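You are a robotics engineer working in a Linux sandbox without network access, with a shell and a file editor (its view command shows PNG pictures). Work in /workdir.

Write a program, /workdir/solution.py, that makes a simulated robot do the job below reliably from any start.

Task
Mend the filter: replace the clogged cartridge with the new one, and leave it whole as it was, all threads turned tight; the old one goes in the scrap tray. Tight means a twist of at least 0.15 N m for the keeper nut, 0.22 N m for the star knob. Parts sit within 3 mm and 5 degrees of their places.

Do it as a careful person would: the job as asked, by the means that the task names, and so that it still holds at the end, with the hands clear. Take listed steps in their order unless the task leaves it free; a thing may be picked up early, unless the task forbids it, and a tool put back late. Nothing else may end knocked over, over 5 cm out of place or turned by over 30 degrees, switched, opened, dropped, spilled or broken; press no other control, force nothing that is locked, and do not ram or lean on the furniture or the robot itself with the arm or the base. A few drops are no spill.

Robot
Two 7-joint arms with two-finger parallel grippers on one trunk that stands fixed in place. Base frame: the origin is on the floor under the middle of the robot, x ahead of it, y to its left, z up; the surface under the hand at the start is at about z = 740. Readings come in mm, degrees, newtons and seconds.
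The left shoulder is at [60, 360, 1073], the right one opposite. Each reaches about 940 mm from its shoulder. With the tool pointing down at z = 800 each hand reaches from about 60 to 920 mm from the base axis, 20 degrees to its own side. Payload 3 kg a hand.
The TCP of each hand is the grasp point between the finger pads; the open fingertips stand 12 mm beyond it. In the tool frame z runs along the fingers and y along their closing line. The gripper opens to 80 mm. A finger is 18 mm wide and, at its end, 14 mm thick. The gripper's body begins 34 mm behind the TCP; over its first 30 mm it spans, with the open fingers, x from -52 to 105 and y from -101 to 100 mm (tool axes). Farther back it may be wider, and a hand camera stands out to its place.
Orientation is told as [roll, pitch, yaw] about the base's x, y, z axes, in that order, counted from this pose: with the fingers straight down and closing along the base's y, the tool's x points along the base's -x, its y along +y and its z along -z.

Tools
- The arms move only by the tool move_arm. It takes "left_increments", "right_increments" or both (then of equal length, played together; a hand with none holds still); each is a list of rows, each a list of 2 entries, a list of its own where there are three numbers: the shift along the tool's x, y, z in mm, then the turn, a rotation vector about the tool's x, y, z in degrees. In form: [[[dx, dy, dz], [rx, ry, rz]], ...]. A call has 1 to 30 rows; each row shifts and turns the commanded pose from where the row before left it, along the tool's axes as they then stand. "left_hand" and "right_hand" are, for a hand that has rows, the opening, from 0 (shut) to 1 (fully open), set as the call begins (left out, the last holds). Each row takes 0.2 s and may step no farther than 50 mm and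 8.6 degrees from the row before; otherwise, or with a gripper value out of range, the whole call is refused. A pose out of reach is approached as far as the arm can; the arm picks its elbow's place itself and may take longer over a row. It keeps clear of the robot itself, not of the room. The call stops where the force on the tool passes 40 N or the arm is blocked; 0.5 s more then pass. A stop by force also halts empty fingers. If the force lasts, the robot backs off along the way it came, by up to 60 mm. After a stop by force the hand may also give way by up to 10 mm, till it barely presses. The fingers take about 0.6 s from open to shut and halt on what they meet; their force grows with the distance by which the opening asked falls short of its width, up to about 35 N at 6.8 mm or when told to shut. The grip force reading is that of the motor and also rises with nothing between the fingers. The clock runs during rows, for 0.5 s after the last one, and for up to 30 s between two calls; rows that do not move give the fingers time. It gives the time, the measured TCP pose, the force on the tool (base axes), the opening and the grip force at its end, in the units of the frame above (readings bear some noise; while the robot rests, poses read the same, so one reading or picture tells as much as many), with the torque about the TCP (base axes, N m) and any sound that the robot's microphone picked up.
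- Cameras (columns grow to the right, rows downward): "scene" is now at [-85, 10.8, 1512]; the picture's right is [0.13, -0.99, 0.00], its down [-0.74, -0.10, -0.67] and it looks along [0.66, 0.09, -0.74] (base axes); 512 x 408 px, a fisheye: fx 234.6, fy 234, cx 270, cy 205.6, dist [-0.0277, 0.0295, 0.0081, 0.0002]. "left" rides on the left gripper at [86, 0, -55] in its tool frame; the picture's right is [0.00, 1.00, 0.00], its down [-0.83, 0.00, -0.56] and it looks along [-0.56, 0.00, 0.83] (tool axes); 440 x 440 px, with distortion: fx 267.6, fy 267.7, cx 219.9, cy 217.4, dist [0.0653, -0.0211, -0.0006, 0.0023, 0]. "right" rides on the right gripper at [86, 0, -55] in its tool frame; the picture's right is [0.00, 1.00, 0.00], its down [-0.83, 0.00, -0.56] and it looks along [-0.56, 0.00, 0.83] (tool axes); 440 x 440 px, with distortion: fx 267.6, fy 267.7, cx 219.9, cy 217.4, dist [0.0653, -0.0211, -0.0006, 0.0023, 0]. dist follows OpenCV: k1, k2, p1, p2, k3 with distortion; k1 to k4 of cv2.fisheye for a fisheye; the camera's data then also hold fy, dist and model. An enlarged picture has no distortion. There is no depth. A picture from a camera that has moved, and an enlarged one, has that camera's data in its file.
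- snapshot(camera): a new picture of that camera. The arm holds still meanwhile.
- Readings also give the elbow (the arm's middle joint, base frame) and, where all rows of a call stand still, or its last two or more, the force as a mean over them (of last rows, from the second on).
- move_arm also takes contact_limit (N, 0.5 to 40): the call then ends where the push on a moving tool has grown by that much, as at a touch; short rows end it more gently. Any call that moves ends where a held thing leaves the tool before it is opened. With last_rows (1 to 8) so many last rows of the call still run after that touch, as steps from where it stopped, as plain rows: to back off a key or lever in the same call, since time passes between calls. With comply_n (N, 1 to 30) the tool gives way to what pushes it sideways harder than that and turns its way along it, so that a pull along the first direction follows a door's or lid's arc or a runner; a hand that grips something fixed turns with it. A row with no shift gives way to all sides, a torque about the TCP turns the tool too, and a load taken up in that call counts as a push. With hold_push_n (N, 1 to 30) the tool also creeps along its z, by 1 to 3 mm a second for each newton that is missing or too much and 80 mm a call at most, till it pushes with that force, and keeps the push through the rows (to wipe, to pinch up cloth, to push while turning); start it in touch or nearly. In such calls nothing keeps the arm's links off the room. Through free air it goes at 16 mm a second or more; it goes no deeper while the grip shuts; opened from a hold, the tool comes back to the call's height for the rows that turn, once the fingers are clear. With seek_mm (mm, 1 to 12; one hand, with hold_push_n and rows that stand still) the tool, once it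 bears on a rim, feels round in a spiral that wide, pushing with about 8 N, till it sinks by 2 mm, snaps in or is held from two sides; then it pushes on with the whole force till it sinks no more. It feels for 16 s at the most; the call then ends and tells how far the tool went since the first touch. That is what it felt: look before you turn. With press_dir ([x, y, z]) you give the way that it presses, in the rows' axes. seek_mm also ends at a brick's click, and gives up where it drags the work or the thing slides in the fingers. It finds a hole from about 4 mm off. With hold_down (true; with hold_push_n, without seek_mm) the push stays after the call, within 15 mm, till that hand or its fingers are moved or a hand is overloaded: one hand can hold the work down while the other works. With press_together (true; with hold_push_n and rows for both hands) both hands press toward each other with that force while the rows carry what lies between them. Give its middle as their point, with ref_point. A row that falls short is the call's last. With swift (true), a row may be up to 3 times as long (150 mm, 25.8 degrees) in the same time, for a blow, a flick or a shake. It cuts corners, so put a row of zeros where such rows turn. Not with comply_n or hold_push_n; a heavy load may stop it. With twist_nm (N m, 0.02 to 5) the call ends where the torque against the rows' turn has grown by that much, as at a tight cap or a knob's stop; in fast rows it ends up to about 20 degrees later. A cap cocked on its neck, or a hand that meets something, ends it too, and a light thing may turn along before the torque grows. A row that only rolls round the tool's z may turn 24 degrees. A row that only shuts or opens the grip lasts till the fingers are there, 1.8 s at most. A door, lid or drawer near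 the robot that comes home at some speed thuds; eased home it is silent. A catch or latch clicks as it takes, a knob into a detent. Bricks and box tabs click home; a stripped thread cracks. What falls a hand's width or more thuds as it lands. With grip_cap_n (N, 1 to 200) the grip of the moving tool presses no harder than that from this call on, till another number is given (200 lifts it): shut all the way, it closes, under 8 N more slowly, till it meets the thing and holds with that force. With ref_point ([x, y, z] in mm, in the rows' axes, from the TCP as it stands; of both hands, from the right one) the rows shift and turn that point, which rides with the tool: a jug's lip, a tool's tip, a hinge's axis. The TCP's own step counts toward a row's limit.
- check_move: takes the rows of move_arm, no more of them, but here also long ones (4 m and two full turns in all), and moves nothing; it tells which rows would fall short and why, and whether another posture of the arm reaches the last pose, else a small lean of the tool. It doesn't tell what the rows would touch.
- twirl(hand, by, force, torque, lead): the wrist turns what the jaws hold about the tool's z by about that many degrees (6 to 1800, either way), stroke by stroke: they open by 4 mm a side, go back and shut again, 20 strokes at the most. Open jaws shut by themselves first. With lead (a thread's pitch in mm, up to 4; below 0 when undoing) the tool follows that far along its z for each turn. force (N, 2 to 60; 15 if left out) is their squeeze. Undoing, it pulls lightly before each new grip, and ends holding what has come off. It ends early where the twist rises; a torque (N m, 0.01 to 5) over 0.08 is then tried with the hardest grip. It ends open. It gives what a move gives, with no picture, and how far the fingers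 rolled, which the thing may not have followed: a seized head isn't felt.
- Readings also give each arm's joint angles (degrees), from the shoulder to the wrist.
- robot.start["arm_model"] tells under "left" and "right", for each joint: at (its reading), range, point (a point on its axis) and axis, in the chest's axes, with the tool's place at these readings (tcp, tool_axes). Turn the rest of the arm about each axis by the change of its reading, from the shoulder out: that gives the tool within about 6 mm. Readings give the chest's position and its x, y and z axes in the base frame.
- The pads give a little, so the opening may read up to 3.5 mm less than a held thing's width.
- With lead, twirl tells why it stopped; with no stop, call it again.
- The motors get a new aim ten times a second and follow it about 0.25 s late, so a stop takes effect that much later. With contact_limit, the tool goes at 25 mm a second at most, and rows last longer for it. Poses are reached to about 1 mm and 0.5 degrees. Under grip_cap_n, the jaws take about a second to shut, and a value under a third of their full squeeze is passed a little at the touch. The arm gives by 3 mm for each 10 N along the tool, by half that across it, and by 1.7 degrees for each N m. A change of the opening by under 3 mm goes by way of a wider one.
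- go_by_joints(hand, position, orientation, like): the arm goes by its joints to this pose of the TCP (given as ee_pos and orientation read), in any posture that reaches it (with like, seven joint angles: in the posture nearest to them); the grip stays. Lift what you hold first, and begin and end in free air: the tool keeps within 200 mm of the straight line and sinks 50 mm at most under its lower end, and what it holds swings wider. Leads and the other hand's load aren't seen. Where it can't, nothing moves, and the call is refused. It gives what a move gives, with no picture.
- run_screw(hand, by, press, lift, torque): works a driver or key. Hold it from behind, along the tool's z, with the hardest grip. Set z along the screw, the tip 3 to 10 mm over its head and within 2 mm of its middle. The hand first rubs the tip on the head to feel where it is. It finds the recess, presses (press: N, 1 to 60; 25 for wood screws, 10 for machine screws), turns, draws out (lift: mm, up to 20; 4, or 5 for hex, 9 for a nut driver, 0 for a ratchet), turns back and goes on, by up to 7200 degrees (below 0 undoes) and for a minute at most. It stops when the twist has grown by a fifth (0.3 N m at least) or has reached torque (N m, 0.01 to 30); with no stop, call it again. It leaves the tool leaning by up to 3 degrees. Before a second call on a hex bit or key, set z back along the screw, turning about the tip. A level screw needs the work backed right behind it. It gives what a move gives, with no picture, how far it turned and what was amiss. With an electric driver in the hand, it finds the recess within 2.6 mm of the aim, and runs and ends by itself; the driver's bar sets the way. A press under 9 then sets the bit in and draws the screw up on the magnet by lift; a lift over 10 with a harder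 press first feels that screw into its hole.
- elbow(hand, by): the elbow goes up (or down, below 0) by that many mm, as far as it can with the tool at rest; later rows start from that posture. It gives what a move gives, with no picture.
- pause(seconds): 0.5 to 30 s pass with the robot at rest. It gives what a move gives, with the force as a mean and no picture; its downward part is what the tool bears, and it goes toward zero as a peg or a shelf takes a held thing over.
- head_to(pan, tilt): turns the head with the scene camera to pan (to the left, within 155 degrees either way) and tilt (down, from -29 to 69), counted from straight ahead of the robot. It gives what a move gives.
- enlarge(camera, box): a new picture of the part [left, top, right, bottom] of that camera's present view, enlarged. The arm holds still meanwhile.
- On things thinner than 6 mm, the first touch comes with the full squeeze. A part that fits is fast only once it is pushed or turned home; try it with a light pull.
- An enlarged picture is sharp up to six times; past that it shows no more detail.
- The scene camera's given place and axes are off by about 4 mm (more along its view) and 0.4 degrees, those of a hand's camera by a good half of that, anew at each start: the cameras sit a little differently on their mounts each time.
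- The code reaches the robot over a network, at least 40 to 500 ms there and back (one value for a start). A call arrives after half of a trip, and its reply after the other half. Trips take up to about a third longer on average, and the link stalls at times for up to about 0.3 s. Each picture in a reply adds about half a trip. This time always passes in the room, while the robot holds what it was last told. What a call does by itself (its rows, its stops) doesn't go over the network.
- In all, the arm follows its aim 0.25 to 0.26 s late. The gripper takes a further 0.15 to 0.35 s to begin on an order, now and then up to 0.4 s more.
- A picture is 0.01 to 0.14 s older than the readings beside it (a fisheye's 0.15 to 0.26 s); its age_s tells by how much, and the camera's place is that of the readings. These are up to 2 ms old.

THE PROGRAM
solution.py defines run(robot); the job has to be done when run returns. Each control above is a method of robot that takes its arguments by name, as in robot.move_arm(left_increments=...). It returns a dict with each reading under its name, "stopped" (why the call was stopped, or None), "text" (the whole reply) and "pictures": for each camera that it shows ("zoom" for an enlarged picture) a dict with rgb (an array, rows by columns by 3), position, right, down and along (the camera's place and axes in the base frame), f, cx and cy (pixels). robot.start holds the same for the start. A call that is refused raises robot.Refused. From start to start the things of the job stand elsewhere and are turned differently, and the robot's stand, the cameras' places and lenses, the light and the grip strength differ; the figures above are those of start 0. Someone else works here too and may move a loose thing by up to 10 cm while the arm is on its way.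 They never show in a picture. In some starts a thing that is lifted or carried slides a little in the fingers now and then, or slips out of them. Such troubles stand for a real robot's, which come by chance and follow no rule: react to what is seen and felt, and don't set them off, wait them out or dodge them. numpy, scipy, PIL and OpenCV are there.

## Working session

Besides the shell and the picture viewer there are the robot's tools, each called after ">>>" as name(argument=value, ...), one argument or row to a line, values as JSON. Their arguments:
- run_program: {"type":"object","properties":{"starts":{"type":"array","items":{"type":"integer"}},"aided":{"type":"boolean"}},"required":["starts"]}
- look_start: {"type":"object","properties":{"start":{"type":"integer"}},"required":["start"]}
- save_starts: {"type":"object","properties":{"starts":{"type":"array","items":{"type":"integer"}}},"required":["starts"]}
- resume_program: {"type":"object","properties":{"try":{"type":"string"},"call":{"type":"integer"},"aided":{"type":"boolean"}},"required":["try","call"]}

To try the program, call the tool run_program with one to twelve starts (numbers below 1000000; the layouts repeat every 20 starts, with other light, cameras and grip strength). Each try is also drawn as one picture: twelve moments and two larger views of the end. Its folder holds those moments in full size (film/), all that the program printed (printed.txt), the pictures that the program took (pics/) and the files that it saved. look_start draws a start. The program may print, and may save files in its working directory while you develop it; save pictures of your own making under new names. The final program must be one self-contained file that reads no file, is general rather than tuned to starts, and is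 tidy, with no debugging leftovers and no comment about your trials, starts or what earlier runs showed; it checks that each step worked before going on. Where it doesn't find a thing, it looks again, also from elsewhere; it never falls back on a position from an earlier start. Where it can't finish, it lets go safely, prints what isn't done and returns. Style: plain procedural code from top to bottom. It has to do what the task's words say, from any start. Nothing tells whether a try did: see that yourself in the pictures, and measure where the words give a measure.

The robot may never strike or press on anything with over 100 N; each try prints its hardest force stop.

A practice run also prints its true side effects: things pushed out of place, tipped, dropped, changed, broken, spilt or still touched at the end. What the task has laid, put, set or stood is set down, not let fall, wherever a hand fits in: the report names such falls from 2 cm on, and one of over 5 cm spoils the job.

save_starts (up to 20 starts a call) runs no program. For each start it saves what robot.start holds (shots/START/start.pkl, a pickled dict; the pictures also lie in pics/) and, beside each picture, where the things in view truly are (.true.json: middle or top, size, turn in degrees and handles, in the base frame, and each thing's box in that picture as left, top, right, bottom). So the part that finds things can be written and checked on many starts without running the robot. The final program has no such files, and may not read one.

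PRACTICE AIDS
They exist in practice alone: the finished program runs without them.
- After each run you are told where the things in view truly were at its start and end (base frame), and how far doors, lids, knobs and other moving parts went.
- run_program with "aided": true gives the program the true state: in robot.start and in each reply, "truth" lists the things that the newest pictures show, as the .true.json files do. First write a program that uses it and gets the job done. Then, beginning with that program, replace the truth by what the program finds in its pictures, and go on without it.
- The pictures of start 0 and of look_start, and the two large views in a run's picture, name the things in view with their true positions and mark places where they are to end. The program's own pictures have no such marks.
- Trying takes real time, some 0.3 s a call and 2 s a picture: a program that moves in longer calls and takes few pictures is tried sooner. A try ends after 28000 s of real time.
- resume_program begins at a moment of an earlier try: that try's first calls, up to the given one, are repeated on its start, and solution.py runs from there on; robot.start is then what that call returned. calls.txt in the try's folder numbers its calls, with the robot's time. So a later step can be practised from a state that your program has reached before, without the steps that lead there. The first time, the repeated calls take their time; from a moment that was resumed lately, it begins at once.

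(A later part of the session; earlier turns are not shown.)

```bash
cd /workdir && cat dev/p5_job.py
```

```text
# ---------------------------------------------------------------- picking up and setting down

def any_yaws(hand, place, among=range(0, 360, 15)):
    """(cost, yaw) for those ways of reading the yaws that the wrist may be able to take."""
    ahead = bearing(place - shoulder(hand))
    yaws = [yaw % 360 + lap for yaw in among for lap in (-360, 0)]
    return [(abs(yaw - ahead) / 90, yaw) for yaw in yaws if -200 < SIDE[hand] * (yaw - ahead) < 175]


def working_grasps(job, name, foot):
    """The grasps of a standing part with which it can be put on the rod."""
    part, hand = PARTS[name], job["worker"][name]
    best = 97 * SIDE[hand] if part["pitch"] else bearing(foot - shoulder(hand))
    turns = np.arange(-32, 50, 8) * -SIDE[hand] if part["pitch"] else np.arange(-90, 91, 15)
    return [dict(cost=abs(by) / 60, hand=hand, aim=np.r_[foot + part["hold"] * UP, 0, part["pitch"], best + by],
                 span=width(name), opening=width(name) + 24) for by in turns]


def any_grasps(job, name):
    """All grasps of a loose part. One on its side is best taken at a slant, from which it can be stood up."""
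    (foot, axis), grasps = job["where"][name], []
    hold = max(0.7 * height(name), PARTS[name]["drums"][0][1] + 17)
    for hand in SIDE:
        if tilt_of(axis) < 1:
            grasps += [(cost + abs(pitch) / 15, hand, foot + hold * UP, pitch, yaw, width(name))
                       for cost, yaw in any_yaws(hand, foot) for pitch in (0, 25, -25)]
            continue
        centre = foot + middle(name) * axis
        centre[2] = max(centre[2], floor_at(job, centre) + 17)
        for cost, yaw in any_yaws(hand, foot, bearing(axis) + np.array([0, 180])):
            grasps.append((cost + 8, hand, centre, 0, yaw, width(name)))
            for pitch in (50, -35, -27):
                back = heading(yaw) * np.sign(pitch)
                if name != "filter bowl" or back @ axis > 0:
                    outward = back @ unit(centre - shoulder(hand))
                    grasps.append((cost + outward, hand, centre + (hold - middle(name)) * back, pitch, yaw, width(name)))
        if height(name) < FULL_OPENING - 20:
            grasps += [(cost + 9, hand, centre + radius(name) / 3 * UP, 0, yaw, height(name))
                       for cost, yaw in any_yaws(hand, foot, bearing(axis) + np.array([90, 270]))]
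    return [dict(cost=cost + apart(place, shoulder(hand)) / 200 + (spare < 20), hand=hand,
                 aim=np.r_[place, 0, pitch, yaw], span=span, opening=span + spare)
            for cost, hand, place, pitch, yaw, span in grasps for spare in (24, 10)]


def close_on(job, hand, name, span):
    """Shut the fingers on the part and note how it sits in them."""
    play(job, hand, [STILL, STILL], 0)
    foot, axis = job["where"].pop(name)
    job["last seen"][name] = foot
    if abs(reading(job, hand, "opening") - span + 1) > 4:
        raise Trouble(f"the fingers did not get the {name}")
    pose = hand_pose(job, hand)
    axes = tool_axes(pose[3:])
    centre, axis = (foot + middle(name) * axis - pose[:3]) @ axes * [1, 0, 1], axis @ axes
    axis = unit(axis * ([1, 0, 1] if abs(axis[1]) < 0.7 else [0, 1, 0]))
    if axis[2] > 0 and name != "filter bowl":
        axis = -axis
    job["held"] = dict(name=name, hand=hand, span=span, foot=centre - middle(name) * axis, axis=axis)


def pick_up(job, name, working):
    """Lift a loose part, with a last look from just over it. Tells whether there is such a grasp."""
    def lift(option):
        lowest = hand_points(option["hand"], option["aim"], hand_shape(option["opening"]))[:, 2].min()
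        return hull_points(name, foot, axis)[:, 2].max() + 14 - lowest

    for _ in range(6):
        locate(job, name)
        foot, axis = job["where"][name]
        if working and tilt_of(axis) > 1:
            return False
        grasp = take_up(job, ranked(job, working_grasps(job, name, foot) if working else any_grasps(job, name), name), lift)
        if grasp is None:
            return False
        hand = grasp["hand"]
        if not look_again(job, name, look(job, hand)):
            continue
        new_foot, new_axis = job["where"][name]
        shift = new_foot - foot + middle(name) * (new_axis - axis)
        if np.linalg.norm(shift) > 5 or abs(new_axis @ axis) < np.cos(np.radians(5)):
            continue
        aim = grasp["aim"] + np.r_[shift, 0, 0, 0]
        settle(job, hand, raised(aim, lift(grasp)), 1.5)
        if follow(job, hand, aim, FEEL_SPEED, contact_limit=5) and hand_pose(job, hand)[2] > aim[2] + 3:
            job["where"].pop(name)
            continue
        close_on(job, hand, name, grasp["span"])
        follow(job, hand, raised(hand_pose(job, hand), 25), SLOW_SPEED)
        return True
    raise Trouble(f"the hand could not get round the {name}")


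def upright_pitch(job):
    """The hand's pitch at which the held part stands upright."""
    axis = job["held"]["axis"]
    return float(np.degrees(np.arctan2(axis[0], -axis[2]))) if abs(axis[1]) < 0.7 else 90.0


def resting_aim(job, spot, pitch, yaw):
    """The hand's pose at which the held part rests on the spot."""
    aim = np.array([0, 0, 0, 0, pitch, yaw], float)
    points = hull_points(job["held"]["name"], *held_pose(job, aim))
    return aim + np.r_[spot - at_height(points.mean(0), points[:, 2].min()), 0, 0, 0]


def placings(job, spot):
    """Ways to stand the held part on the spot or, if its grasp allows none, to lay it there handily."""
    held, pitch, options = job["held"], upright_pitch(job), []
    hand, now = held["hand"], hand_pose(job, held["hand"])
    for cost, yaw in any_yaws(hand, spot, now[5] + np.arange(0, 360, 20)):
        if abs(pitch) < 80:
            outward = np.sin(np.radians(pitch)) * heading(yaw) @ unit(spot - shoulder(hand))
            choices = [(abs(yaw - now[5]) / 60 + 2 * max(outward, 0) + less, pitch - less * np.sign(pitch))
                       for less in ((0, 5, 10) if abs(pitch) > 30 else (0,))]
        else:
            axis = held_pose(job, np.r_[now[:5], yaw])[1]
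            choices = [(-4 * axis @ heading(110 * SIDE[hand]), now[4])]
        options += [dict(cost=cost / 2 + more, hand=hand, aim=resting_aim(job, spot, lean, yaw), spot=spot,
                         opening=held["span"] + 20) for more, lean in choices]
    return options


def free_spots(job, name):
    """Spots on the table with room for the part, those before the filter on its hand's side first."""
    room = CELL * distance_transform_edt((height_map(job) == 0) & (depth_in_tray(job, GRID) < 0))
    inland = CELL * distance_transform_edt(np.pad(job["top"], 1))[1:-1, 1:-1]
    good = (room > radius(name) + 40 + 0.6 * height(name)) & (inland > 110) & (apart(GRID, job["rod"]) > 150)
    for spot in job["taken"]:
        good &= apart(GRID, spot) > 90
    spots = GRID[::5, ::5][good[::5, ::5]] + job["table"] * UP
    aside = 0 if name == "new cartridge" else 130 * SIDE[job["worker"][name]]
    return spots[np.argsort(apart(spots, job["rod"] + [-160, aside, 0]))]


def set_down(job, option):
    """From over the option's aim, lower the held part till it rests, let go and see where it is."""
    name, hand, pitch = job["held"]["name"], option["hand"], upright_pitch(job)
    look_in_hand(job)
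    swing = upright_pitch(job) - pitch if abs(pitch) < 80 else 0
    aim = resting_aim(job, option["spot"], np.clip(option["aim"][4] + swing, -45, 70), option["aim"][5])
    settle(job, hand, raised(aim, HOVER), 3)
    follow(job, hand, raised(aim, -10), FEEL_SPEED, contact_limit=3)
    if hand_pose(job, hand)[2] > aim[2] + 7:
        job["taken"].append(option["spot"])
        follow(job, hand, raised(aim, HOVER + 20), SLOW_SPEED)
        raise Trouble(f"the {name} met something on its way down")
    foot, axis = held_pose(job)
    job["where"][name] = foot, UP if tilt_of(axis) < 30 else axis
    let_go(job, hand, option["opening"])
    follow(job, hand, raised(hand_pose(job, hand), 50), SLOW_SPEED)
    if not look_again(job, name, look(job, hand)):
        raise Trouble(f"the {name} does not show where it was set down")


def park(job):
    """Set the held part down on the table where its own hand can take it up again."""
    name = job["held"]["name"]
    spots = (spot for spot in free_spots(job, name) if len(ranked(job, working_grasps(job, name, spot), least_room=3)) > 2)
    for spot in itertools.islice(spots, 0, 60, 6):
        option = take_up(job, ranked(job, placings(job, spot), least_room=2), lambda option: HOVER)
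        if option:
            return set_down(job, option)
    raise Trouble(f"there is no place to set the {name} down")


def move_aside(job, name):
    """Take a loose part with whichever hand gets at it, and set it down in the open."""
    if not pick_up(job, name, working=False):
        raise Trouble(f"neither hand can get at the {name}")
    park(job)


def fetch(job, name):
    """Get a loose part into its own hand, held as the rod needs it."""
    for _ in range(4):
        if pick_up(job, name, working=True):
            return
        move_aside(job, name)
    raise Trouble(f"the {name} could not be stood up")


# ---------------------------------------------------------------- work on the rod

def rod_aim(job, name, level, yaw):
    """The hand's pose for the part with its foot at that level on the rod."""
    return np.r_[at_height(job["rod"], level + PARTS[name]["hold"]), 0, PARTS[name]["pitch"], yaw]


def rod_yaw(job, name):
    """The best yaw at which the part's hand reaches along the whole rod."""
    hand, levels = job["worker"][name], (seat(job, name)[2], job["table"] + ROD_TOP + 20)
    grasps = sorted(working_grasps(job, name, job["rod"]), key=lambda grasp: grasp["cost"])
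    for spare, grasp in itertools.product((25, 0), grasps):
        if all(in_reach(hand, rod_aim(job, name, level, grasp["aim"][5]), spare) for level in levels):
            return grasp["aim"][5]
    raise Trouble(f"the filter is too far away for the {hand} hand")


def reach_round(job, name):
    """Bring the open fingers round a part on the rod."""
    hand, level = job["worker"][name], job["where"][name][0][2]
    aim = rod_aim(job, name, level if level > seat(job, name)[2] + 3 else seat(job, name)[2], rod_yaw(job, name))
    before = aim + np.r_[BACK_OFF * heading(aim[5]) * (aim[4] > 55), 0, 0, 0]
    go(job, hand, raised(before, 32), width(name) + 22)
    settle(job, hand, raised(before, 32), 1.5)
    if follow(job, hand, np.array([before, aim]), FEEL_SPEED, contact_limit=6):
        raise Trouble(f"the hand met something on its way to the {name}")
    settle(job, hand, aim)
    return aim


def slide(job, level, to_rest):
    """Move the held part along the rod till its foot is at the level, easing it past what it catches on."""
    hand, yaw = job["held"]["hand"], hand_pose(job, job["held"]["hand"])[5]
    way = -1 if to_rest else 1
    nudges = [np.zeros(3)] * 2 + [r * heading(a) for r in (1.2, 2.4) for a in (0, 180, 90, 270, 45, 225, 135, 315)]

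    def aim_at(z):
        return resting_aim(job, at_height(job["rod"], z) + nudge, upright_pitch(job), yaw)

    for count, nudge in enumerate(nudges):
        if count:
            back = held_pose(job)[0][2] - 3 * way
            follow(job, hand, aim_at(back), FEEL_SPEED)
            settle(job, hand, aim_at(back))
        start, end = held_pose(job)[0][2], level - 5 * to_rest
        for z in np.linspace(start, end, int(abs(end - start) / 45) + 2)[1:]:
            if follow(job, hand, aim_at(z), FEEL_SPEED, contact_limit=6 if to_rest else 12):
                break
        NOTE("slide", count, held_pose(job)[0] - at_height(job["rod"], level))
        if way * (level - held_pose(job)[0][2]) < 2.5:
            return
        if count == 0 and to_rest:
            look_in_hand(job)
    raise Trouble(f"the {job['held']['name']} is caught on the rod")


def stroke_ends(job, hand, aim):
    """The lowest and the highest yaw between which the hand can turn a part on the rod."""
    if aim[4] == 0:
        return bearing(aim[:3] - shoulder(hand)) - 30 * SIDE[hand] + np.array([-100, 100])
    ends = []
    for way, far in ((SIDE[hand], 135 * SIDE[hand]), (-SIDE[hand], 45 * SIDE[hand])):
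        for yaw in np.append(np.arange(far, aim[5], -5 * way), aim[5]):
            beyond = np.r_[aim[:5], yaw + 5 * way]
            if in_reach(hand, beyond) and passable(job, hand, np.linspace(aim, beyond, 8)):
                break
        ends.append(yaw)
    return np.sort(ends)


def stroke(job, hand, name, opening, degrees, rate, before=0.0, after=0.0, **limits):
    """Set the fingers, then turn about the rod by rate a row, rising by before and by after."""
    up = UP @ tool_axes([0, PARTS[name]["pitch"], 0]).round(9)
    rows = [STILL] * (1 if opening else 2) + [[(before * up).tolist(), [0, 0, 0]]]
    rows += [[[0, 0, 0], (share * degrees * up).tolist()] for share in eased(abs(degrees) / rate)]
    job["yaw"][hand] = hand_pose(job, hand)[5] + degrees / 2
    stopped = play(job, hand, rows + [[(after * up).tolist(), [0, 0, 0]]], opening, **limits)
    if not opening and reading(job, hand, "opening") < width(name) - 6:
        job["last seen"][name] = job["where"].pop(name)[0]
        raise Trouble(f"the fingers lost the {name}")
    return stopped


def unscrew(job, name, aim):
    """Undo the part stroke by stroke, till it follows a light pull."""
    part, hand = PARTS[name], job["worker"][name]
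    low, high = stroke_ends(job, hand, aim)
    rate, lead = 7.5 if part["pitch"] else 20, part["lead"] * (high - low) / 360
    top = seat(job, name)[2] + part["thread"] + part["hold"]
    aim[5] = low
    for _ in range(int(2 * part["thread"] / lead)):
        settle(job, hand, aim, 1)
        start = hand_pose(job, hand)[2]
        stroke(job, hand, name, 0, high - low, rate, after=lead + 3)
        pulled = hand_pose(job, hand)
        NOTE("undo", name, pulled[2] - start - lead)
        if pulled[2] > start + lead + 1.3:
            follow(job, hand, raised(pulled, 4), FEEL_SPEED)
            if hand_pose(job, hand)[2] > pulled[2] + 2.5:
                job["where"][name] = at_height(job["rod"], hand_pose(job, hand)[2] - part["hold"]), UP
                return
        stroke(job, hand, name, width(name) + 14, low - high, rate, before=-3)
        aim[2] = min(aim[2] + lead, top)
    raise Trouble(f"the {name} does not come off its thread")


def feel_tight(job, hand, name, span, wanted):
    """Shut the fingers and turn on in small steps; gives the twist that three readings have reached."""
    up, twists = UP @ tool_axes([0, PARTS[name]["pitch"], 0]), [0.0] * 3
    play(job, hand, [STILL, STILL], 0)
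    for _ in range(int(min(span, 66) / 3)):
        play(job, hand, [[[0, 0, 0], (-1.5 * up).tolist()]] * 2)
        twists.append(abs(reading(job, hand, "wrist_torque")[2]))
        for _ in range(3):
            act(job, "pause", seconds=0.5)
            twists.append(abs(reading(job, hand, "wrist_torque")[2]))
        NOTE("tight", name, np.array(twists[-4:]))
        if sorted(twists)[-3] >= wanted:
            break
    return sorted(twists)[-3]


def screw_on(job, name, aim):
    """Run the part down its thread stroke by stroke and turn it tight, with a margin."""
    part, hand = PARTS[name], job["worker"][name]
    low, high = stroke_ends(job, hand, aim)
    lead, opening = part["lead"] * (high - low) / 360, width(name) + 14
    bottom, margin = seat(job, name)[2] + part["hold"], 0.16
    aim[5] = high
    for _ in range(int(2 * part["thread"] / lead)):
        settle(job, hand, aim, 1)
        if stroke(job, hand, name, 0, low - high, 6 if part["pitch"] else 9, before=-lead - 1, twist_nm=0.15):
            play(job, hand, [STILL], opening)
            settle(job, hand, aim)
            twist = feel_tight(job, hand, name, high - low, part["tight"] + margin)
            play(job, hand, [STILL], opening)
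            if twist >= part["tight"] + margin:
                print(f"The {name} is tight: {twist:.2f} N m.")
                return
            if twist > part["tight"]:
                margin = max(margin - 0.05, 0.06)
        else:
            stroke(job, hand, name, opening, high - low, 7.5 if part["pitch"] else 20, before=1)
        aim[2] = max(aim[2] - lead, bottom)
    raise Trouble(f"the {name} does not get tight")


def pull_off(job, name):
    """Take a part off the rod and keep it in the hand."""
    aim = reach_round(job, name)
    if "lead" in PARTS[name]:
        unscrew(job, name, aim)
    close_on(job, job["worker"][name], name, width(name))
    slide(job, job["table"] + ROD_TOP + 14, to_rest=False)


def slip_on(job, name):
    """Bring the held part over the rod, lower it as far as it goes without turning, and let go."""
    part, hand, yaw = PARTS[name], job["worker"][name], rod_yaw(job, name)
    over = job["rod"] + (ROD_TOP + 14) * UP
    go(job, hand, resting_aim(job, over - [85, 0, 0], upright_pitch(job), yaw))
    look_in_hand(job)
    aim = resting_aim(job, over, upright_pitch(job), yaw)
    off = aim - rod_aim(job, name, over[2], yaw)
    NOTE("hold", name, off)
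    if apart(off, [0, 0]) > 5 or off[2] < -2.5 or abs(off[4]) > 3:
        raise Trouble(f"the {name} has shifted in the fingers")
    go(job, hand, aim)
    settle(job, hand, raised(aim, -9), 0.4)
    slide(job, seat(job, name)[2] + part.get("thread", 0), to_rest=True)
    job["where"][name] = at_height(job["rod"], held_pose(job)[0][2]), UP
    let_go(job, hand, width(name) + 20)


# ---------------------------------------------------------------- the steps of the job

def take_off(job, name):
    locate(job, name)
    if is_on_rod(job, name):
        pull_off(job, name)
        park(job)
    for _ in range(3):
        foot, axis = job["where"][name]
        if tilt_of(axis) < 1 and apart(foot, job["rod"]) > 100 + radius(name) and depth_in_tray(job, foot) < -50:
            return
        move_aside(job, name)


def scrap(job, name):
    locate(job, name)
    if is_on_rod(job, name):
        pull_off(job, name)
    else:
        fetch(job, name)
    hand = job["held"]["hand"]
    for _ in range(3):
        look_for_tray(job)
        centre, yaw = job["tray"][0], job["tray"][1] + 90 * SIDE[hand]
        # Near the wall on the hand's side, the box under the palm stays outside the tray.
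        spot = centre + 17 * heading(yaw) + TRAY_FLOOR * UP
        aim = resting_aim(job, spot, upright_pitch(job), yaw)
        go(job, hand, raised(aim, HOVER))
        if not look_for_tray(job):
            break
    set_down(job, dict(hand=hand, aim=aim, spot=spot, opening=width(name) + 16))
    view = look_at(job, centre, 280, [hand])
    job["tray"] = (view and spot_tray(job, view)) or job["tray"]
    if depth_in_tray(job, job["where"][name][0]) < radius(name) - 5:
        raise Trouble(f"the {name} is not in the tray")


def put_on(job, name):
    locate(job, name)
    fresh = not is_on_rod(job, name)
    if fresh:
        fetch(job, name)
        slip_on(job, name)
    if "lead" in PARTS[name]:
        level = job["where"][name][0][2]
        screw_on(job, name, rod_aim(job, name, level, rod_yaw(job, name)) if fresh else reach_round(job, name))
    job["last seen"][name] = job["rod"]
    if not look_on_rod(job, name):
        raise Trouble(f"the {name} does not show on the rod")
    if job["where"][name][0][2] > seat(job, name)[2] + 3:
        pull_off(job, name)
        raise Trouble(f"the {name} did not go home")


def free_hand(job):
    """After a step that failed: set down what is held, or leave it on the rod, and open the fingers."""
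    hand = job["busy"]
    if job["held"]:
        name, foot = job["held"]["name"], held_pose(job)[0]
        if apart(foot, job["rod"]) > 8 or foot[2] > job["table"] + ROD_TOP - 5:
            return park(job)
        job["last seen"][name] = job["rod"]
    if hand:
        let_go(job, hand, max(reading(job, hand, "opening") + 12, 46))
        act(job, "pause", seconds=2)


def carry_out(job, step, name):
    """Do a step, beginning it anew from how things then are whenever something goes wrong."""
    for attempt in range(ATTEMPTS):
        try:
            if attempt:
                free_hand(job)
            return step(job, name)
        except (Slipped, Trouble) as why:
            print(f"Setback: {why}.")
    raise Trouble(f"{ATTEMPTS} attempts with the {name} have failed")


def withdraw(job):
    """Leave nothing in the fingers and take the hand away."""
    for _ in range(3):
        try:
            if job["held"] or (job["busy"] and reading(job, job["busy"], "finger_force") > 5):
                free_hand(job)
            if job["busy"]:
                retire(job, job["busy"])
            return
        except (Slipped, Trouble, job["robot"].Refused) as why:
            print(f"While letting go: {why}.")


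def run(robot):
    job = {"robot": robot, "readings": dict(robot.start), "held": None, "busy": None, "where": {}, "last seen": {},
           "taken": [], "table": ROUGH_TABLE_HEIGHT, "bare": apart(GRID, [600, 0]) < 250,
           "yaw": {hand: 0.0 for hand in SIDE}, "mount": {camera: np.zeros(6) for camera in ("scene", *SIDE)}}
    upper_parts = ["star knob", "sealing collar", "filter bowl", "keeper nut", "carbon block"]
    steps = [(take_off, name) for name in upper_parts] + [(scrap, "clogged cartridge")]
    steps += [(put_on, name) for name in ["new cartridge"] + upper_parts[::-1]]
    try:
        calibrate(job, survey(job))
        share_work(job)
        locate(job, "new cartridge")
        while steps:
            NOTE("step", steps[0][0].__name__, steps[0][1])
            carry_out(job, *steps[0])
            steps.pop(0)
        print("The filter is whole and tight, with the new cartridge; the clogged one is in the tray.")
    except (Trouble, robot.Refused) as why:
        left = ", ".join(f"{step.__name__.replace('_', ' ')} the {name}" for step, name in steps)
        print(f"Stopped: {why}. Not done: {left}.")
    withdraw(job)
```

```bash
cd /workdir && cat dev/tail.py dev/build.py; cat dev/ov.py dev/mont.py dev/lib.py
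```

```text
# ---- development harness
import pickle, sys, traceback, time as _time
np.set_printoptions(precision=2, suppress=True, linewidth=250)
DEV = dict(n=0, truth={}, t=0, job=None)
def LOG(*a):
    with open('log.txt', 'a') as f: print(*a, file=f)
def _job():
    f = sys._getframe()
    while f and 'job' not in f.f_locals: f = f.f_back
    return f.f_locals['job'] if f else None
def _state(job):
    return {k: v for k, v in job.items() if k not in ('robot', 'readings', 'bare', 'top', 'fixed')}
def NOTE(kind, *a):
    if kind in ('loose', 'rod', 'hand', 'rough'):
        n = a[0]; t = DEV['truth'].get(n); out = []
        for s, f, ax, e in a[1]:
            c = f + ax * height(n) / 2
            out.append('%.2f/%.2f %s t%.0f' % (s, e, np.round(c - (t['centre'] if t else 0), 1), tilt_of(ax)))
        LOG('#', DEV['n'], kind, n, ' | '.join(out), 'TRUE', t and (t['centre'], t['tilt']))
    else:
        LOG('#', DEV['n'], kind, *a, *(['t', DEV['t']] if kind == 'step' else []))
    if kind == 'step':
        job = _job(); pickle.dump({k: v for k, v in job.items() if k not in ('robot', 'readings')}, open('job%04d.pkl' % DEV['n'], 'wb'))
_print = print
def print(*a, **k):
    _print(*a, **k)
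    if not k: LOG('#', DEV['n'], 'PRINT', *a)
class Proxy:
    def __init__(s, r): s.r = r; s.start = r.start; s.Refused = r.Refused
    def __getattr__(s, name):
        def call(**k):
            DEV['n'] += 1
            r = getattr(s.r, name)(**k)
            who = '<'.join(f.name for f in traceback.extract_stack()[-2:-8:-1] if f.name not in ('act', 'play', 'follow', 'run', 'carry_out', 'real_run'))
            h = 'left' if 'left_increments' in k else 'right' if 'right_increments' in k else None
            DEV['t'] = r.get('time_s', DEV['t'])
            if name == 'check_move':
                if 'short' in r['text']: LOG('#', DEV['n'], 'check', who, r['text'][:170])
            elif name == 'snapshot':
                t = r.get('truth') or []; t = t['things'] if isinstance(t, dict) else t
                DEV['truth'] = {x['name']: x for x in t}
                pickle.dump((k['camera'], dict(_job()['readings'], **r), _state(_job()), who), open('snap%04d.pkl' % DEV['n'], 'wb'))
            elif h:
                LOG(DEV['n'], r['time_s'], who, h[0], r[h + '_ee_pos'], r[h + '_orientation'], 'F', r[h + '_ft_force'], 'Tz', r[h + '_wrist_torque'][2], 'op', r[h + '_opening'], 'J', [int(x) for x in r[h + '_joint angles']], 'STOP ' + r['stopped'][:90] if r['stopped'] else '')
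            e = [l for l in r['text'].split('\n') if not l.startswith(('left_', 'right_', 'stopped in', 'chest', 'head', 'time', 'right joints', 'left joints', 'every row', 'truth'))]
            if e and name not in ('snapshot', 'check_move'): LOG('#', DEV['n'], 'TEXT', str(e)[:200])
            return r
        return call
real_run = run
def run(robot):
    try: real_run(Proxy(robot))
    except Exception: LOG('# CRASH', traceback.format_exc()); _print('CRASH', traceback.format_exc()[-500:])
    LOG('# end t', DEV['t'], 'cpu', round(_time.process_time()))
import glob,sys,re
s=''.join(open(f).read() for f in sorted(glob.glob('/workdir/dev/p[0-9]_*.py')))
if len(sys.argv)>1:
    s+=open('/workdir/dev/tail.py').read()+''.join(open(f).read() for f in sys.argv[2:])
else:
    s=''.join(l for l in s.splitlines(True) if not l.strip().startswith('NOTE('))
open('/workdir/solution.py','w').write(s); compile(s,'s','exec'); print(len(s.splitlines()),'lines')
def overlay(v,items,mask=None):
    im=cv2.resize(v['rgb'].astype(np.uint8),None,fx=1,fy=1).copy()
    cv2.drawContours(im,cv2.findContours((v['free']*(1 if mask is None else mask)>.5).astype(np.uint8),cv2.RETR_LIST,cv2.CHAIN_APPROX_NONE)[0],-1,(0,255,255),1)
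    for (n,f,a),c in zip(items,[(255,0,0),(0,255,0),(255,0,255),(255,255,0)]*5):
        P,_,sh=outline(n,f[None],a[None],v['eye'])
        for u in project(v,P[0][sh[0]]): cv2.circle(im,tuple(np.clip(np.round(u*8),-9999,9999).astype(int)),5,c,-1,cv2.LINE_AA,3)
    return im[::-1,::-1]
def sheet(ims,cols,name):
    ims=list(ims)
    while len(ims)%cols: ims.append(ims[0]*0)
    cv2.imwrite('/workdir/pics/%s.png'%name,np.vstack([np.hstack(ims[i:i+cols]) for i in range(0,len(ims),cols)])[...,::-1])
import sys
from PIL import Image, ImageDraw
# mont.py out cols size rot files...
out, cols, size, rot = sys.argv[1], int(sys.argv[2]), int(sys.argv[3]), int(sys.argv[4])
fs = sys.argv[5:]
rows = (len(fs) + cols - 1) // cols
im = Image.new('RGB', (cols * size, rows * size))
for i, f in enumerate(fs):
    a = Image.open(f).convert('RGB')
    if rot and 'scene' not in f: a = a.rotate(rot)
    s = size / max(a.size)
    a = a.resize((int(a.size[0] * s), int(a.size[1] * s)), Image.LANCZOS)
    ImageDraw.Draw(a).text((2, 2), '/'.join(f.split('/')[-2:])[-40:], fill=(255, 255, 0))
    im.paste(a, (i % cols * size, i // cols * size))
im.save('/workdir/pics/' + out + '.png')
import numpy as np, cv2, pickle
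from scipy.spatial.transform import Rotation as Rot
from PIL import Image
R0 = np.diag([-1.0, 1.0, -1.0])
S = {}
def rot(roll=0, pitch=0, yaw=0):
    return Rot.from_euler('xyz', [roll, pitch, yaw], degrees=True).as_matrix() @ R0
def upd(r):
    S['r'] = r
    return r
def pose(h):
    r = S['r']
    return np.array(r[h + '_ee_pos'], float), rot(*r[h + '_orientation'])
def rows_to(p0, Ra, p1, Rb, step=40, astep=8):
    rv = Rot.from_matrix(Ra.T @ Rb).as_rotvec()
    n = int(max(1, np.ceil(np.linalg.norm(p1 - p0) / step), np.ceil(np.degrees(np.linalg.norm(rv)) / astep)))
    rows = []; R = Ra
    for i in range(n):
        rows.append([(R.T @ (p1 - p0) / n).tolist(), (np.degrees(rv) / n).tolist()])
        R = R @ Rot.from_rotvec(rv / n).as_matrix()
    return rows
def show(h, tag, r=None):
    r = r or S['r']
    print(tag, 't', r['time_s'], r[h + '_ee_pos'], r[h + '_orientation'], 'F', r[h + '_ft_force'], 'T', r[h + '_wrist_torque'], 'op', r[h + '_opening'], r[h + '_finger_force'], 'J', [int(x) for x in r[h+'_joint angles']], 'stop', str(r['stopped'])[:150].replace('the force on the tool changed by as much as was asked; the commanded pose now lies on the row','TOUCH'))
def goto(robot, h, p, R, step=40, grip=None, **kw):
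    p0, Ra = pose(h)
    rows = rows_to(p0, Ra, np.array(p, float), R, step)
    for i in range(0, len(rows), 30):
        a = {h + '_increments': rows[i:i + 30]}
        if grip is not None: a[h + '_hand'] = grip / 80
        r = upd(robot.move_arm(**a, **kw))
        if r['stopped']: break
    show(h, 'goto %s' % np.round(p,1))
    return r
def grip(robot, h, w, n=1, **kw):
    r = upd(robot.move_arm(**{h + '_increments': [[[0,0,0],[0,0,0]]]*n, h + '_hand': w/80}, **kw))
    show(h, 'grip %s' % w)
    return r
def project(pic, P):
    d = np.atleast_2d(P) - pic['position']
    c = np.stack([d @ pic['right'], d @ pic['down'], d @ pic['along']], 1)
    K = np.array([[pic['f'], 0, pic['cx']], [0, pic.get('fy', pic['f']), pic['cy']], [0, 0, 1]])
    if pic.get('model') == 'fisheye':
        return cv2.fisheye.projectPoints(c[None], np.zeros(3), np.zeros(3), K, np.array(pic['dist'], float))[0][0]
    return cv2.projectPoints(c, np.zeros(3), np.zeros(3), K, np.array(pic.get('dist', np.zeros(5)), float))[0][:, 0]
def keep(name, pic, r=None):
    Image.fromarray(pic['rgb']).save(name + '.png')
    pickle.dump((pic, {k: v for k, v in S['r'].items() if k != 'pictures'}, (r or {}).get('truth')), open(name + '.pkl', 'wb'))
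def snap(robot, cam, name):
    r = robot.snapshot(camera=cam)
    keep(name, r['pictures'][cam], r)
    if 'truth' in r: print('TRUTH', name, [(t['name'], t.get('centre'), t.get('size'), t.get('yaw'), t.get('tilt')) for t in (r['truth']['things'] if isinstance(r['truth'], dict) else r['truth'])])
    return r['pictures'][cam]
def zoom(robot, cam, pic, P, half, name):
    u, v = project(pic, np.array(P, float))[0]
    H, W = pic['rgb'].shape[:2]
    u = np.clip(u, half, W - half); v = np.clip(v, half, H - half)
    r = robot.enlarge(camera=cam, box=[int(u - half), int(v - half), int(u + half), int(v + half)])
    keep(name, r['pictures']['zoom'], r)
    return r
def extra(r):
    e=[l for l in r['text'].split('\n') if not l.startswith(('left_','right_','stopped in','chest','head','time','right joints','left joints'))]
    if e: print('   TEXT', e)
YAW = {'left': 0.0, 'right': 0.0}
def here(h):
    r = S['r']; a = np.array(r[h + '_orientation'], float)
    q = r[h + '_joint angles']; p = np.array(r[h + '_ee_pos'], float)
    side = 1 if h == 'left' else -1
    guess = np.degrees(np.arctan2(p[1] - side * 360, p[0] - 60)) + side * q[6]
    a[2] += 360 * np.round((guess - a[2]) / 360)
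    return p, a
def glide(robot, h, p, ang=None, speed=200, grip=None, settle=False, quiet=False, **kw):
    p0, a0 = here(h)
    p = np.array(p, float); a = a0 if ang is None else np.array(ang, float)
    need = max(np.linalg.norm(p - p0) / (0.2 * speed), np.linalg.norm(a - a0) / 7.5)
    w = np.r_[0.35, 0.75, np.ones(max(0, int(np.ceil(need - 2.3)))), 0.7, 0.35, 0.15] if need > 1 else np.array([.7,.3])
    s = np.r_[0, np.cumsum(w) / w.sum()]
    rows = []
    for s0, s1 in zip(s, s[1:]):
        Ra, Rb = rot(*(a0 + (a - a0) * s0)), rot(*(a0 + (a - a0) * s1))
        rows.append([(Ra.T @ (p - p0) * (s1 - s0)).tolist(), Rot.from_matrix(Ra.T @ Rb).as_rotvec(degrees=True).tolist()])
    for i in range(0, len(rows), 30):
        k = {h + '_increments': rows[i:i + 30]}
        if grip is not None: k[h + '_hand'] = grip / 80
        r = upd(robot.move_arm(**k, **kw))
        if r['stopped']: break
    if not quiet or r['stopped']:
        show(h, 'glide %s %s' % (np.round(p, 1), np.round(a))); extra(r)
    if settle and not r['stopped']:
        return glide(robot, h, p, a, quiet=quiet)
    return r
def truth(r, name):
    t = r['truth']; t = t['things'] if isinstance(t, dict) else t
    return [(x['centre'], x['yaw'], x['tilt']) for x in t if x['name'] == name]
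def snap(robot, cam, name, what=None):
    r = robot.snapshot(camera=cam)
    keep(name, r['pictures'][cam], r)
    if what: print('TRUTH', name, what, truth(r, what))
    return r['pictures'][cam]
def rel(robot,h,d=(0,0,0),yaw=0,n=1,still=0,tag='rel',**kw):
    R=pose(h)[1]
    rows=[[(R.T@np.array(d,float)/n).tolist(),(R.T@np.array([0,0,yaw/n])).tolist()]]*n+[[[0,0,0],[0,0,0]]]*still
    r=upd(robot.move_arm(**{h+'_increments':rows},**kw))
    if tag: show(h,tag); extra(r)
    return r
```

```bash
cd /workdir && ls runs/015_start0 | head -80 | tr '\n' ' '; echo; grep -n "step" runs/015_start0/log.txt; awk '/step scrap/{f=1} f' runs/015_start0/log.txt | grep -v "loose" | cut -c1-230 | head -70
```

```text
calls.txt film film.png job0062.pkl job0105.pkl job0120.pkl job0137.pkl job0216.pkl job0235.pkl log.txt pics printed.txt snap0005.pkl snap0008.pkl snap0011.pkl snap0014.pkl snap0017.pkl snap0020.pkl snap0023.pkl snap0026.pkl snap0029.pkl snap0035.pkl snap0038.pkl snap0041.pkl snap0044.pkl snap0047.pkl snap0050.pkl snap0053.pkl snap0056.pkl snap0059.pkl snap0062.pkl snap0101.pkl snap0105.pkl snap0116.pkl snap0120.pkl snap0132.pkl snap0137.pkl snap0211.pkl snap0216.pkl snap0231.pkl snap0235.pkl snap0247.pkl snap0250.pkl snap0251.pkl snap0254.pkl snap0255.pkl snap0260.pkl snap0264.pkl snap0268.pkl snap0272.pkl snap0275.pkl snap0279.pkl snap0283.pkl snap0288.pkl snap0292.pkl snap0296.pkl snap0300.pkl snap0303.pkl snap0307.pkl snap0311.pkl snap0314.pkl snap0318.pkl snap0323.pkl snap0328.pkl snap0332.pkl snap0336.pkl snap0340.pkl snap0343.pkl snap0347.pkl snap0351.pkl snap0354.pkl snap0358.pkl snap0362.pkl snap0365.pkl snap0369.pkl snap0373.pkl snap0376.pkl snap0380.pkl snap0385.pkl snap0388.pkl 
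31:# 62 step take_off star knob t 81.3
84:# 105 step take_off sealing collar t 212.4
98:# 120 step take_off filter bowl t 236.3
114:# 137 step take_off keeper nut t 269.3
214:# 216 step take_off carbon block t 560.4
232:# 235 step scrap clogged cartridge t 592.7
# 235 step scrap clogged cartridge t 592.7
237 595.8 travel<go<reach_round r [682.4, -17.9, 846.0] [-0.8, 67.6, -97.9] F [0.0, 0.8, 0.3] Tz -0.01 op 73.9 J [0, 46, 23, 99, 84, 45, 40] 
238 596.9 settle<reach_round<pull_off r [682.9, -21.0, 846.3] [0.4, 68.2, -96.3] F [-0.4, 0.7, 0.1] Tz 0.0 op 73.9 J [0, 46, 23, 99, 84, 46, 39] 
239 600.6 reach_round<pull_off<scrap r [683.9, -0.5, 814.3] [0.4, 68.2, -96.8] F [0.6, -0.2, 0.1] Tz -0.01 op 73.9 J [1, 52, 23, 95, 85, 44, 37] 
240 601.6 settle<reach_round<pull_off r [684.7, 0.7, 814.3] [-0.9, 68.1, -97.9] F [-0.1, 0.2, -0.3] Tz -0.01 op 73.9 J [1, 52, 23, 94, 85, 44, 38] 
241 602.6 settle<reach_round<pull_off r [684.8, -0.3, 814.6] [0.6, 67.7, -96.6] F [0.4, -0.3, 0.6] Tz 0.0 op 73.9 J [1, 51, 23, 94, 85, 43, 38] 
242 604.5 close_on<pull_off<scrap r [685.5, 0.1, 814.9] [0.4, 67.7, -96.7] F [-0.3, 0.5, 0.9] Tz -0.02 op 50.6 J [1, 52, 23, 94, 84, 43, 38] 
243 607.8 slide<pull_off<scrap r [684.3, -0.3, 855.1] [0.5, 67.7, -96.1] F [0.4, -0.8, -1.1] Tz 0.01 op 50.6 J [1, 46, 23, 97, 84, 44, 41] 
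244 611.0 slide<pull_off<scrap r [683.9, 0.6, 897.4] [-0.6, 67.6, -97.2] F [0.3, -0.8, 0.2] Tz -0.03 op 50.6 J [0, 41, 24, 99, 82, 44, 46] 
245 614.0 slide<pull_off<scrap r [684.9, 0.6, 937.3] [0.5, 67.8, -96.2] F [0.1, -0.6, 0.2] Tz 0.01 op 50.6 J [0, 37, 24, 101, 82, 45, 49] 
246 617.3 slide<pull_off<scrap r [685.6, -0.4, 978.8] [0.5, 67.7, -96.2] F [-0.3, 0.3, -0.7] Tz 0.02 op 50.6 J [0, 32, 24, 102, 80, 46, 53] 
# 246 slide 0 [ 0.98 -0.61 -0.1 ]
# 247 tray (array([ 698.  , -268.  ,  740.31]), 0.0)
249 621.2 travel<go<scrap r [691.5, -284.5, 833.1] [-0.7, 67.8, -90.8] F [-0.5, 0.7, -0.9] Tz 0.03 op 50.6 J [-18, 47, 11, 96, 62, 72, 40] 
# 250 tray (array([ 666.9 , -255.24,  740.31]), -41.63353729248047)
# 251 tray (array([ 666.  , -254.  ,  740.31]), -45.0)
253 624.2 travel<go<scrap r [657.5, -268.4, 834.4] [-0.4, 67.5, -131.7] F [0.0, 0.5, 0.1] Tz 0.01 op 50.6 J [-20, 32, 20, 124, 115, 45, 19] 
# 254 tray (array([ 257.93, -325.7 ,  740.31]), -43.2642936706543)
# 255 tray None
# 256 check passable<travel<go<scrap right hand would fall short: row 15, 16 (row 15: the arm would meet the robot's body; short by 37.0 mm and 0.0 degrees; no clear posture reaches the last pose from here; 
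# 256 PRINT Setback: the right arm has no way to [ 246. -338.  834.].
258 627.0 travel<take_up<park r [619.2, -180.1, 829.3] [0.7, 67.9, -131.2] F [-0.2, -1.4, -1.6] Tz 0.01 op 50.6 J [-14, 31, 24, 128, 131, 43, 8] 
# 260 hand clogged cartridge 0.00/0.00 [ 0.3 -0.2 -1.3] t0 | 0.00/0.80 [0.7 0.2 0.7] t0 | 0.00/0.80 [0.7 0.3 0.8] t0 TRUE ([619.0, -180.0, 811.0], 0)
261 630.8 set_down<park<free_hand r [619.8, -179.6, 784.5] [0.0, 67.9, -131.8] F [0.3, -1.1, -1.1] Tz 0.02 op 50.6 J [-13, 38, 22, 125, 131, 45, 4] STOP stopped in row 14 (right hand): the force on the tool changed by as much as w
262 632.2 let_go<set_down<park<free_hand r [619.8, -179.7, 784.5] [0.0, 67.8, -131.9] F [-0.5, -0.4, 0.1] Tz 0.0 op 71.6 J [-13, 38, 22, 125, 131, 45, 4] 
263 634.5 set_down<park<free_hand r [619.5, -179.5, 834.8] [-0.1, 67.8, -131.9] F [0.5, 0.1, 0.0] Tz 0.01 op 71.6 J [-14, 30, 24, 128, 130, 43, 9] 
266 637.8 travel<take_up<pick_up r [619.5, -180.2, 835.9] [-0.3, 68.1, -73.4] F [-0.5, 0.4, 0.3] Tz -0.02 op 75.9 J [-12, 43, 15, 103, 55, 73, 37] 
269 641.3 pick_up<fetch<scrap r [621.2, -178.9, 796.1] [-0.2, 67.9, -73.3] F [0.8, -0.4, 1.2] Tz 0.05 op 75.9 J [-12, 49, 15, 100, 55, 71, 35] STOP stopped in row 12 (right hand): the force on the tool changed by as much as was as
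271 643.9 travel<take_up<look_at r [670.9, -343.6, 922.3] [-0.3, 67.9, -73.3] F [0.0, 0.2, 0.2] Tz 0.0 op 79.5 J [-22, 44, 10, 86, 47, 94, 43] 
274 646.8 travel<take_up<look_at r [643.2, -257.2, 814.4] [-0.2, 67.9, -73.2] F [0.2, 0.8, 0.9] Tz 0.0 op 79.5 J [-16, 49, 12, 95, 50, 80, 36] 
277 650.1 travel<take_up<pick_up r [621.2, -179.3, 837.6] [0.4, 68.1, -128.9] F [-0.1, 0.5, 0.3] Tz 0.03 op 75.7 J [-16, 31, 26, 128, 126, 42, 10] 
280 654.2 pick_up<fetch<scrap r [620.2, -179.5, 783.2] [0.3, 68.1, -128.9] F [0.0, -0.5, 0.0] Tz 0.01 op 75.7 J [-15, 39, 23, 124, 127, 45, 5] 
281 655.9 close_on<pick_up<fetch<scrap r [620.4, -179.6, 783.4] [0.2, 68.1, -128.9] F [0.2, -0.3, -0.2] Tz -0.03 op 50.8 J [-15, 39, 23, 124, 127, 45, 5] 
282 657.7 pick_up<fetch<scrap r [620.7, -179.6, 808.6] [0.3, 68.1, -128.9] F [-0.1, 0.1, -0.4] Tz -0.03 op 50.8 J [-15, 35, 24, 126, 126, 44, 7] 
# 283 tray None
# 284 check passable<travel<go<scrap right hand would fall short: row 15, 16 (row 15: the arm would meet the robot's body; short by 37.0 mm and 0.0 degrees; no clear posture reaches the last pose from here; 
# 284 PRINT Setback: the right arm has no way to [ 246. -338.  832.].
286 659.2 travel<take_up<park r [619.6, -180.1, 828.1] [0.2, 68.1, -128.5] F [0.2, 0.0, -0.7] Tz 0.02 op 50.8 J [-16, 32, 25, 127, 125, 43, 10] 
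# 288 hand clogged cartridge 0.00/0.00 [0.8 0.1 0. ] t0 | 0.00/0.82 [ 0.9 -0.1  1.4] t0 | 0.00/0.80 [0.9 0.2 1.1] t0 TRUE ([619.0, -180.0, 810.0], 0)
289 663.0 set_down<park<free_hand r [620.5, -179.0, 783.5] [0.1, 68.2, -128.6] F [-0.1, 0.2, 0.5] Tz -0.03 op 50.8 J [-15, 39, 23, 124, 126, 45, 5] STOP stopped in row 14 (right hand): the force on the tool changed by as much as w
290 664.3 let_go<set_down<park<free_hand r [620.5, -179.0, 783.5] [0.0, 68.2, -128.7] F [-0.5, 0.4, -0.4] Tz 0.01 op 72.1 J [-15, 39, 23, 124, 126, 45, 5] 
291 666.5 set_down<park<free_hand r [620.0, -179.2, 833.1] [0.1, 68.2, -128.7] F [0.0, 0.5, -0.4] Tz 0.0 op 72.1 J [-16, 31, 25, 128, 125, 43, 10] 
294 669.8 travel<take_up<pick_up r [620.9, -178.8, 835.4] [-0.5, 68.0, -73.6] F [0.5, -0.1, -0.3] Tz -0.01 op 76.1 J [-13, 44, 16, 103, 55, 73, 37] 
297 673.4 pick_up<fetch<scrap r [621.4, -178.7, 796.1] [-0.4, 67.8, -73.6] F [0.1, -0.1, 0.6] Tz 0.0 op 76.1 J [-12, 49, 16, 100, 54, 71, 35] STOP stopped in row 12 (right hand): the force on the tool changed by as much as was ask
299 675.9 travel<take_up<look_at r [668.6, -345.0, 922.1] [-0.1, 68.1, -73.4] F [0.1, 0.7, 0.3] Tz 0.0 op 79.9 J [-23, 43, 11, 87, 46, 93, 43] 
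302 678.7 travel<take_up<look_at r [644.7, -256.2, 813.8] [-0.1, 68.2, -73.3] F [0.6, 0.0, 0.0] Tz 0.01 op 79.9 J [-17, 50, 13, 94, 50, 79, 37] 
305 680.8 travel<take_up<pick_up r [620.6, -178.5, 835.4] [0.0, 68.1, -73.3] F [0.4, -0.6, -0.3] Tz -0.01 op 75.8 J [-13, 44, 17, 103, 55, 72, 37] 
308 684.5 pick_up<fetch<scrap r [621.0, -178.7, 795.8] [-0.2, 67.5, -73.4] F [-0.1, -0.5, 1.0] Tz -0.01 op 75.8 J [-12, 49, 16, 101, 54, 71, 35] STOP stopped in row 13 (right hand): the force on the tool changed by as much as was 
310 687.1 travel<take_up<look_at r [670.3, -344.3, 919.7] [0.2, 67.7, -73.1] F [0.3, 0.1, 0.7] Tz 0.04 op 80.2 J [-23, 44, 11, 87, 46, 93, 43] 
313 689.9 travel<take_up<look_at r [644.5, -256.4, 815.3] [0.2, 67.8, -73.0] F [0.5, 0.0, -0.3] Tz 0.01 op 80.2 J [-17, 49, 13, 95, 50, 79, 37] 
316 693.2 travel<take_up<pick_up r [618.6, -178.6, 834.9] [0.7, 68.0, -128.2] F [-0.2, -0.8, 0.3] Tz -0.03 op 75.8 J [-17, 31, 27, 128, 126, 42, 10] 
319 694.7 settle<pick_up<fetch r [621.4, -178.7, 835.7] [0.6, 68.0, -128.3] F [0.4, -1.0, 0.2] Tz 0.01 op 75.8 J [-17, 31, 27, 127, 125, 42, 10] 
320 698.3 pick_up<fetch<scrap r [620.0, -179.2, 784.5] [-1.3, 68.1, -130.1] F [0.2, -0.6, 0.3] Tz 0.01 op 75.8 J [-16, 39, 24, 124, 126, 44, 6] 
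321 700.2 close_on<pick_up<fetch<scrap r [620.0, -179.4, 784.5] [-1.3, 68.1, -130.0] F [1.2, 1.0, -0.7] Tz 0.01 op 50.6 J [-16, 39, 24, 124, 126, 44, 6] 
322 702.1 pick_up<fetch<scrap r [620.9, -180.2, 810.3] [-1.3, 68.1, -130.0] F [-0.5, 0.7, -1.0] Tz -0.03 op 50.6 J [-17, 35, 25, 126, 125, 43, 8] 
# 323 tray None
# 324 check passable<travel<go<scrap right hand would fall short: row 14, 15, 16 (row 14: the arm would meet the robot's body; short by 4.0 mm and 0.0 degrees; no clear posture reaches the last pose from her
# 324 PRINT Setback: the right arm has no way to [ 246. -339.  833.].
326 703.6 travel<take_up<park r [618.7, -179.3, 828.7] [0.1, 68.2, -130.2] F [0.7, -0.3, -0.6] Tz 0.01 op 50.6 J [-17, 32, 26, 128, 128, 43, 8] 
# 328 hand clogged cartridge 0.00/0.00 [0.2 0.2 0.5] t0 | 0.00/0.84 [ 0.  -0.   1.6] t0 | 0.00/0.84 [-0.2 -0.2  1.7] t1 TRUE ([619.0, -179.0, 809.0], 1)
329 707.4 set_down<park<free_hand r [619.2, -181.1, 784.8] [0.1, 68.2, -130.2] F [1.0, 0.1, 0.4] Tz -0.01 op 50.6 J [-16, 39, 24, 125, 128, 45, 4] STOP stopped in row 13 (right hand): the force on the tool changed by as much as wa
330 708.8 let_go<set_down<park<free_hand r [619.2, -181.2, 784.8] [0.0, 68.2, -129.8] F [0.2, -0.5, 0.1] Tz -0.02 op 71.8 J [-16, 39, 24, 125, 127, 45, 4] 
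331 711.1 set_down<park<free_hand r [620.0, -180.4, 833.8] [0.9, 67.8, -129.1] F [0.9, -0.8, 0.3] Tz 0.02 op 71.8 J [-16, 31, 26, 128, 127, 42, 9] 
334 714.4 travel<take_up<pick_up r [620.9, -181.1, 836.5] [-0.2, 68.3, -73.4] F [0.5, -0.3, -0.2] Tz 0.01 op 76.0 J [-14, 44, 17, 103, 54, 73, 37] 
337 718.0 pick_up<fetch<scrap r [618.7, -181.2, 796.3] [-0.1, 68.0, -73.3] F [-0.9, -0.7, 2.3] Tz -0.06 op 76.0 J [-13, 49, 17, 101, 54, 71, 35] STOP stopped in row 13 (right hand): the force on the tool changed by as much as was 
339 720.6 travel<take_up<look_at r [670.4, -344.3, 921.6] [-0.1, 68.0, -72.9] F [0.4, 1.5, 0.6] Tz -0.01 op 80.0 J [-24, 44, 12, 86, 46, 93, 43] 
342 723.5 travel<take_up<look_at r [643.8, -259.3, 814.0] [0.0, 68.1, -73.2] F [0.8, -0.6, 0.5] Tz 0.02 op 80.0 J [-18, 50, 13, 94, 49, 79, 37] 
345 725.6 travel<take_up<pick_up r [618.5, -179.9, 836.2] [0.0, 68.1, -72.9] F [-0.7, -0.5, -0.2] Tz -0.01 op 76.0 J [-14, 44, 17, 103, 54, 72, 37] 
348 729.3 pick_up<fetch<scrap r [620.9, -181.1, 796.1] [0.0, 67.8, -72.9] F [-0.2, 0.1, 0.7] Tz -0.02 op 76.0 J [-13, 49, 17, 100, 54, 71, 35] STOP stopped in row 13 (right hand): the force on the tool changed by as much as was as
350 731.9 travel<take_up<look_at r [669.5, -344.9, 921.7] [0.0, 67.8, -72.9] F [-0.4, 0.1, -0.7] Tz 0.02 op 79.8 J [-24, 44, 12, 87, 46, 93, 43] 
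```

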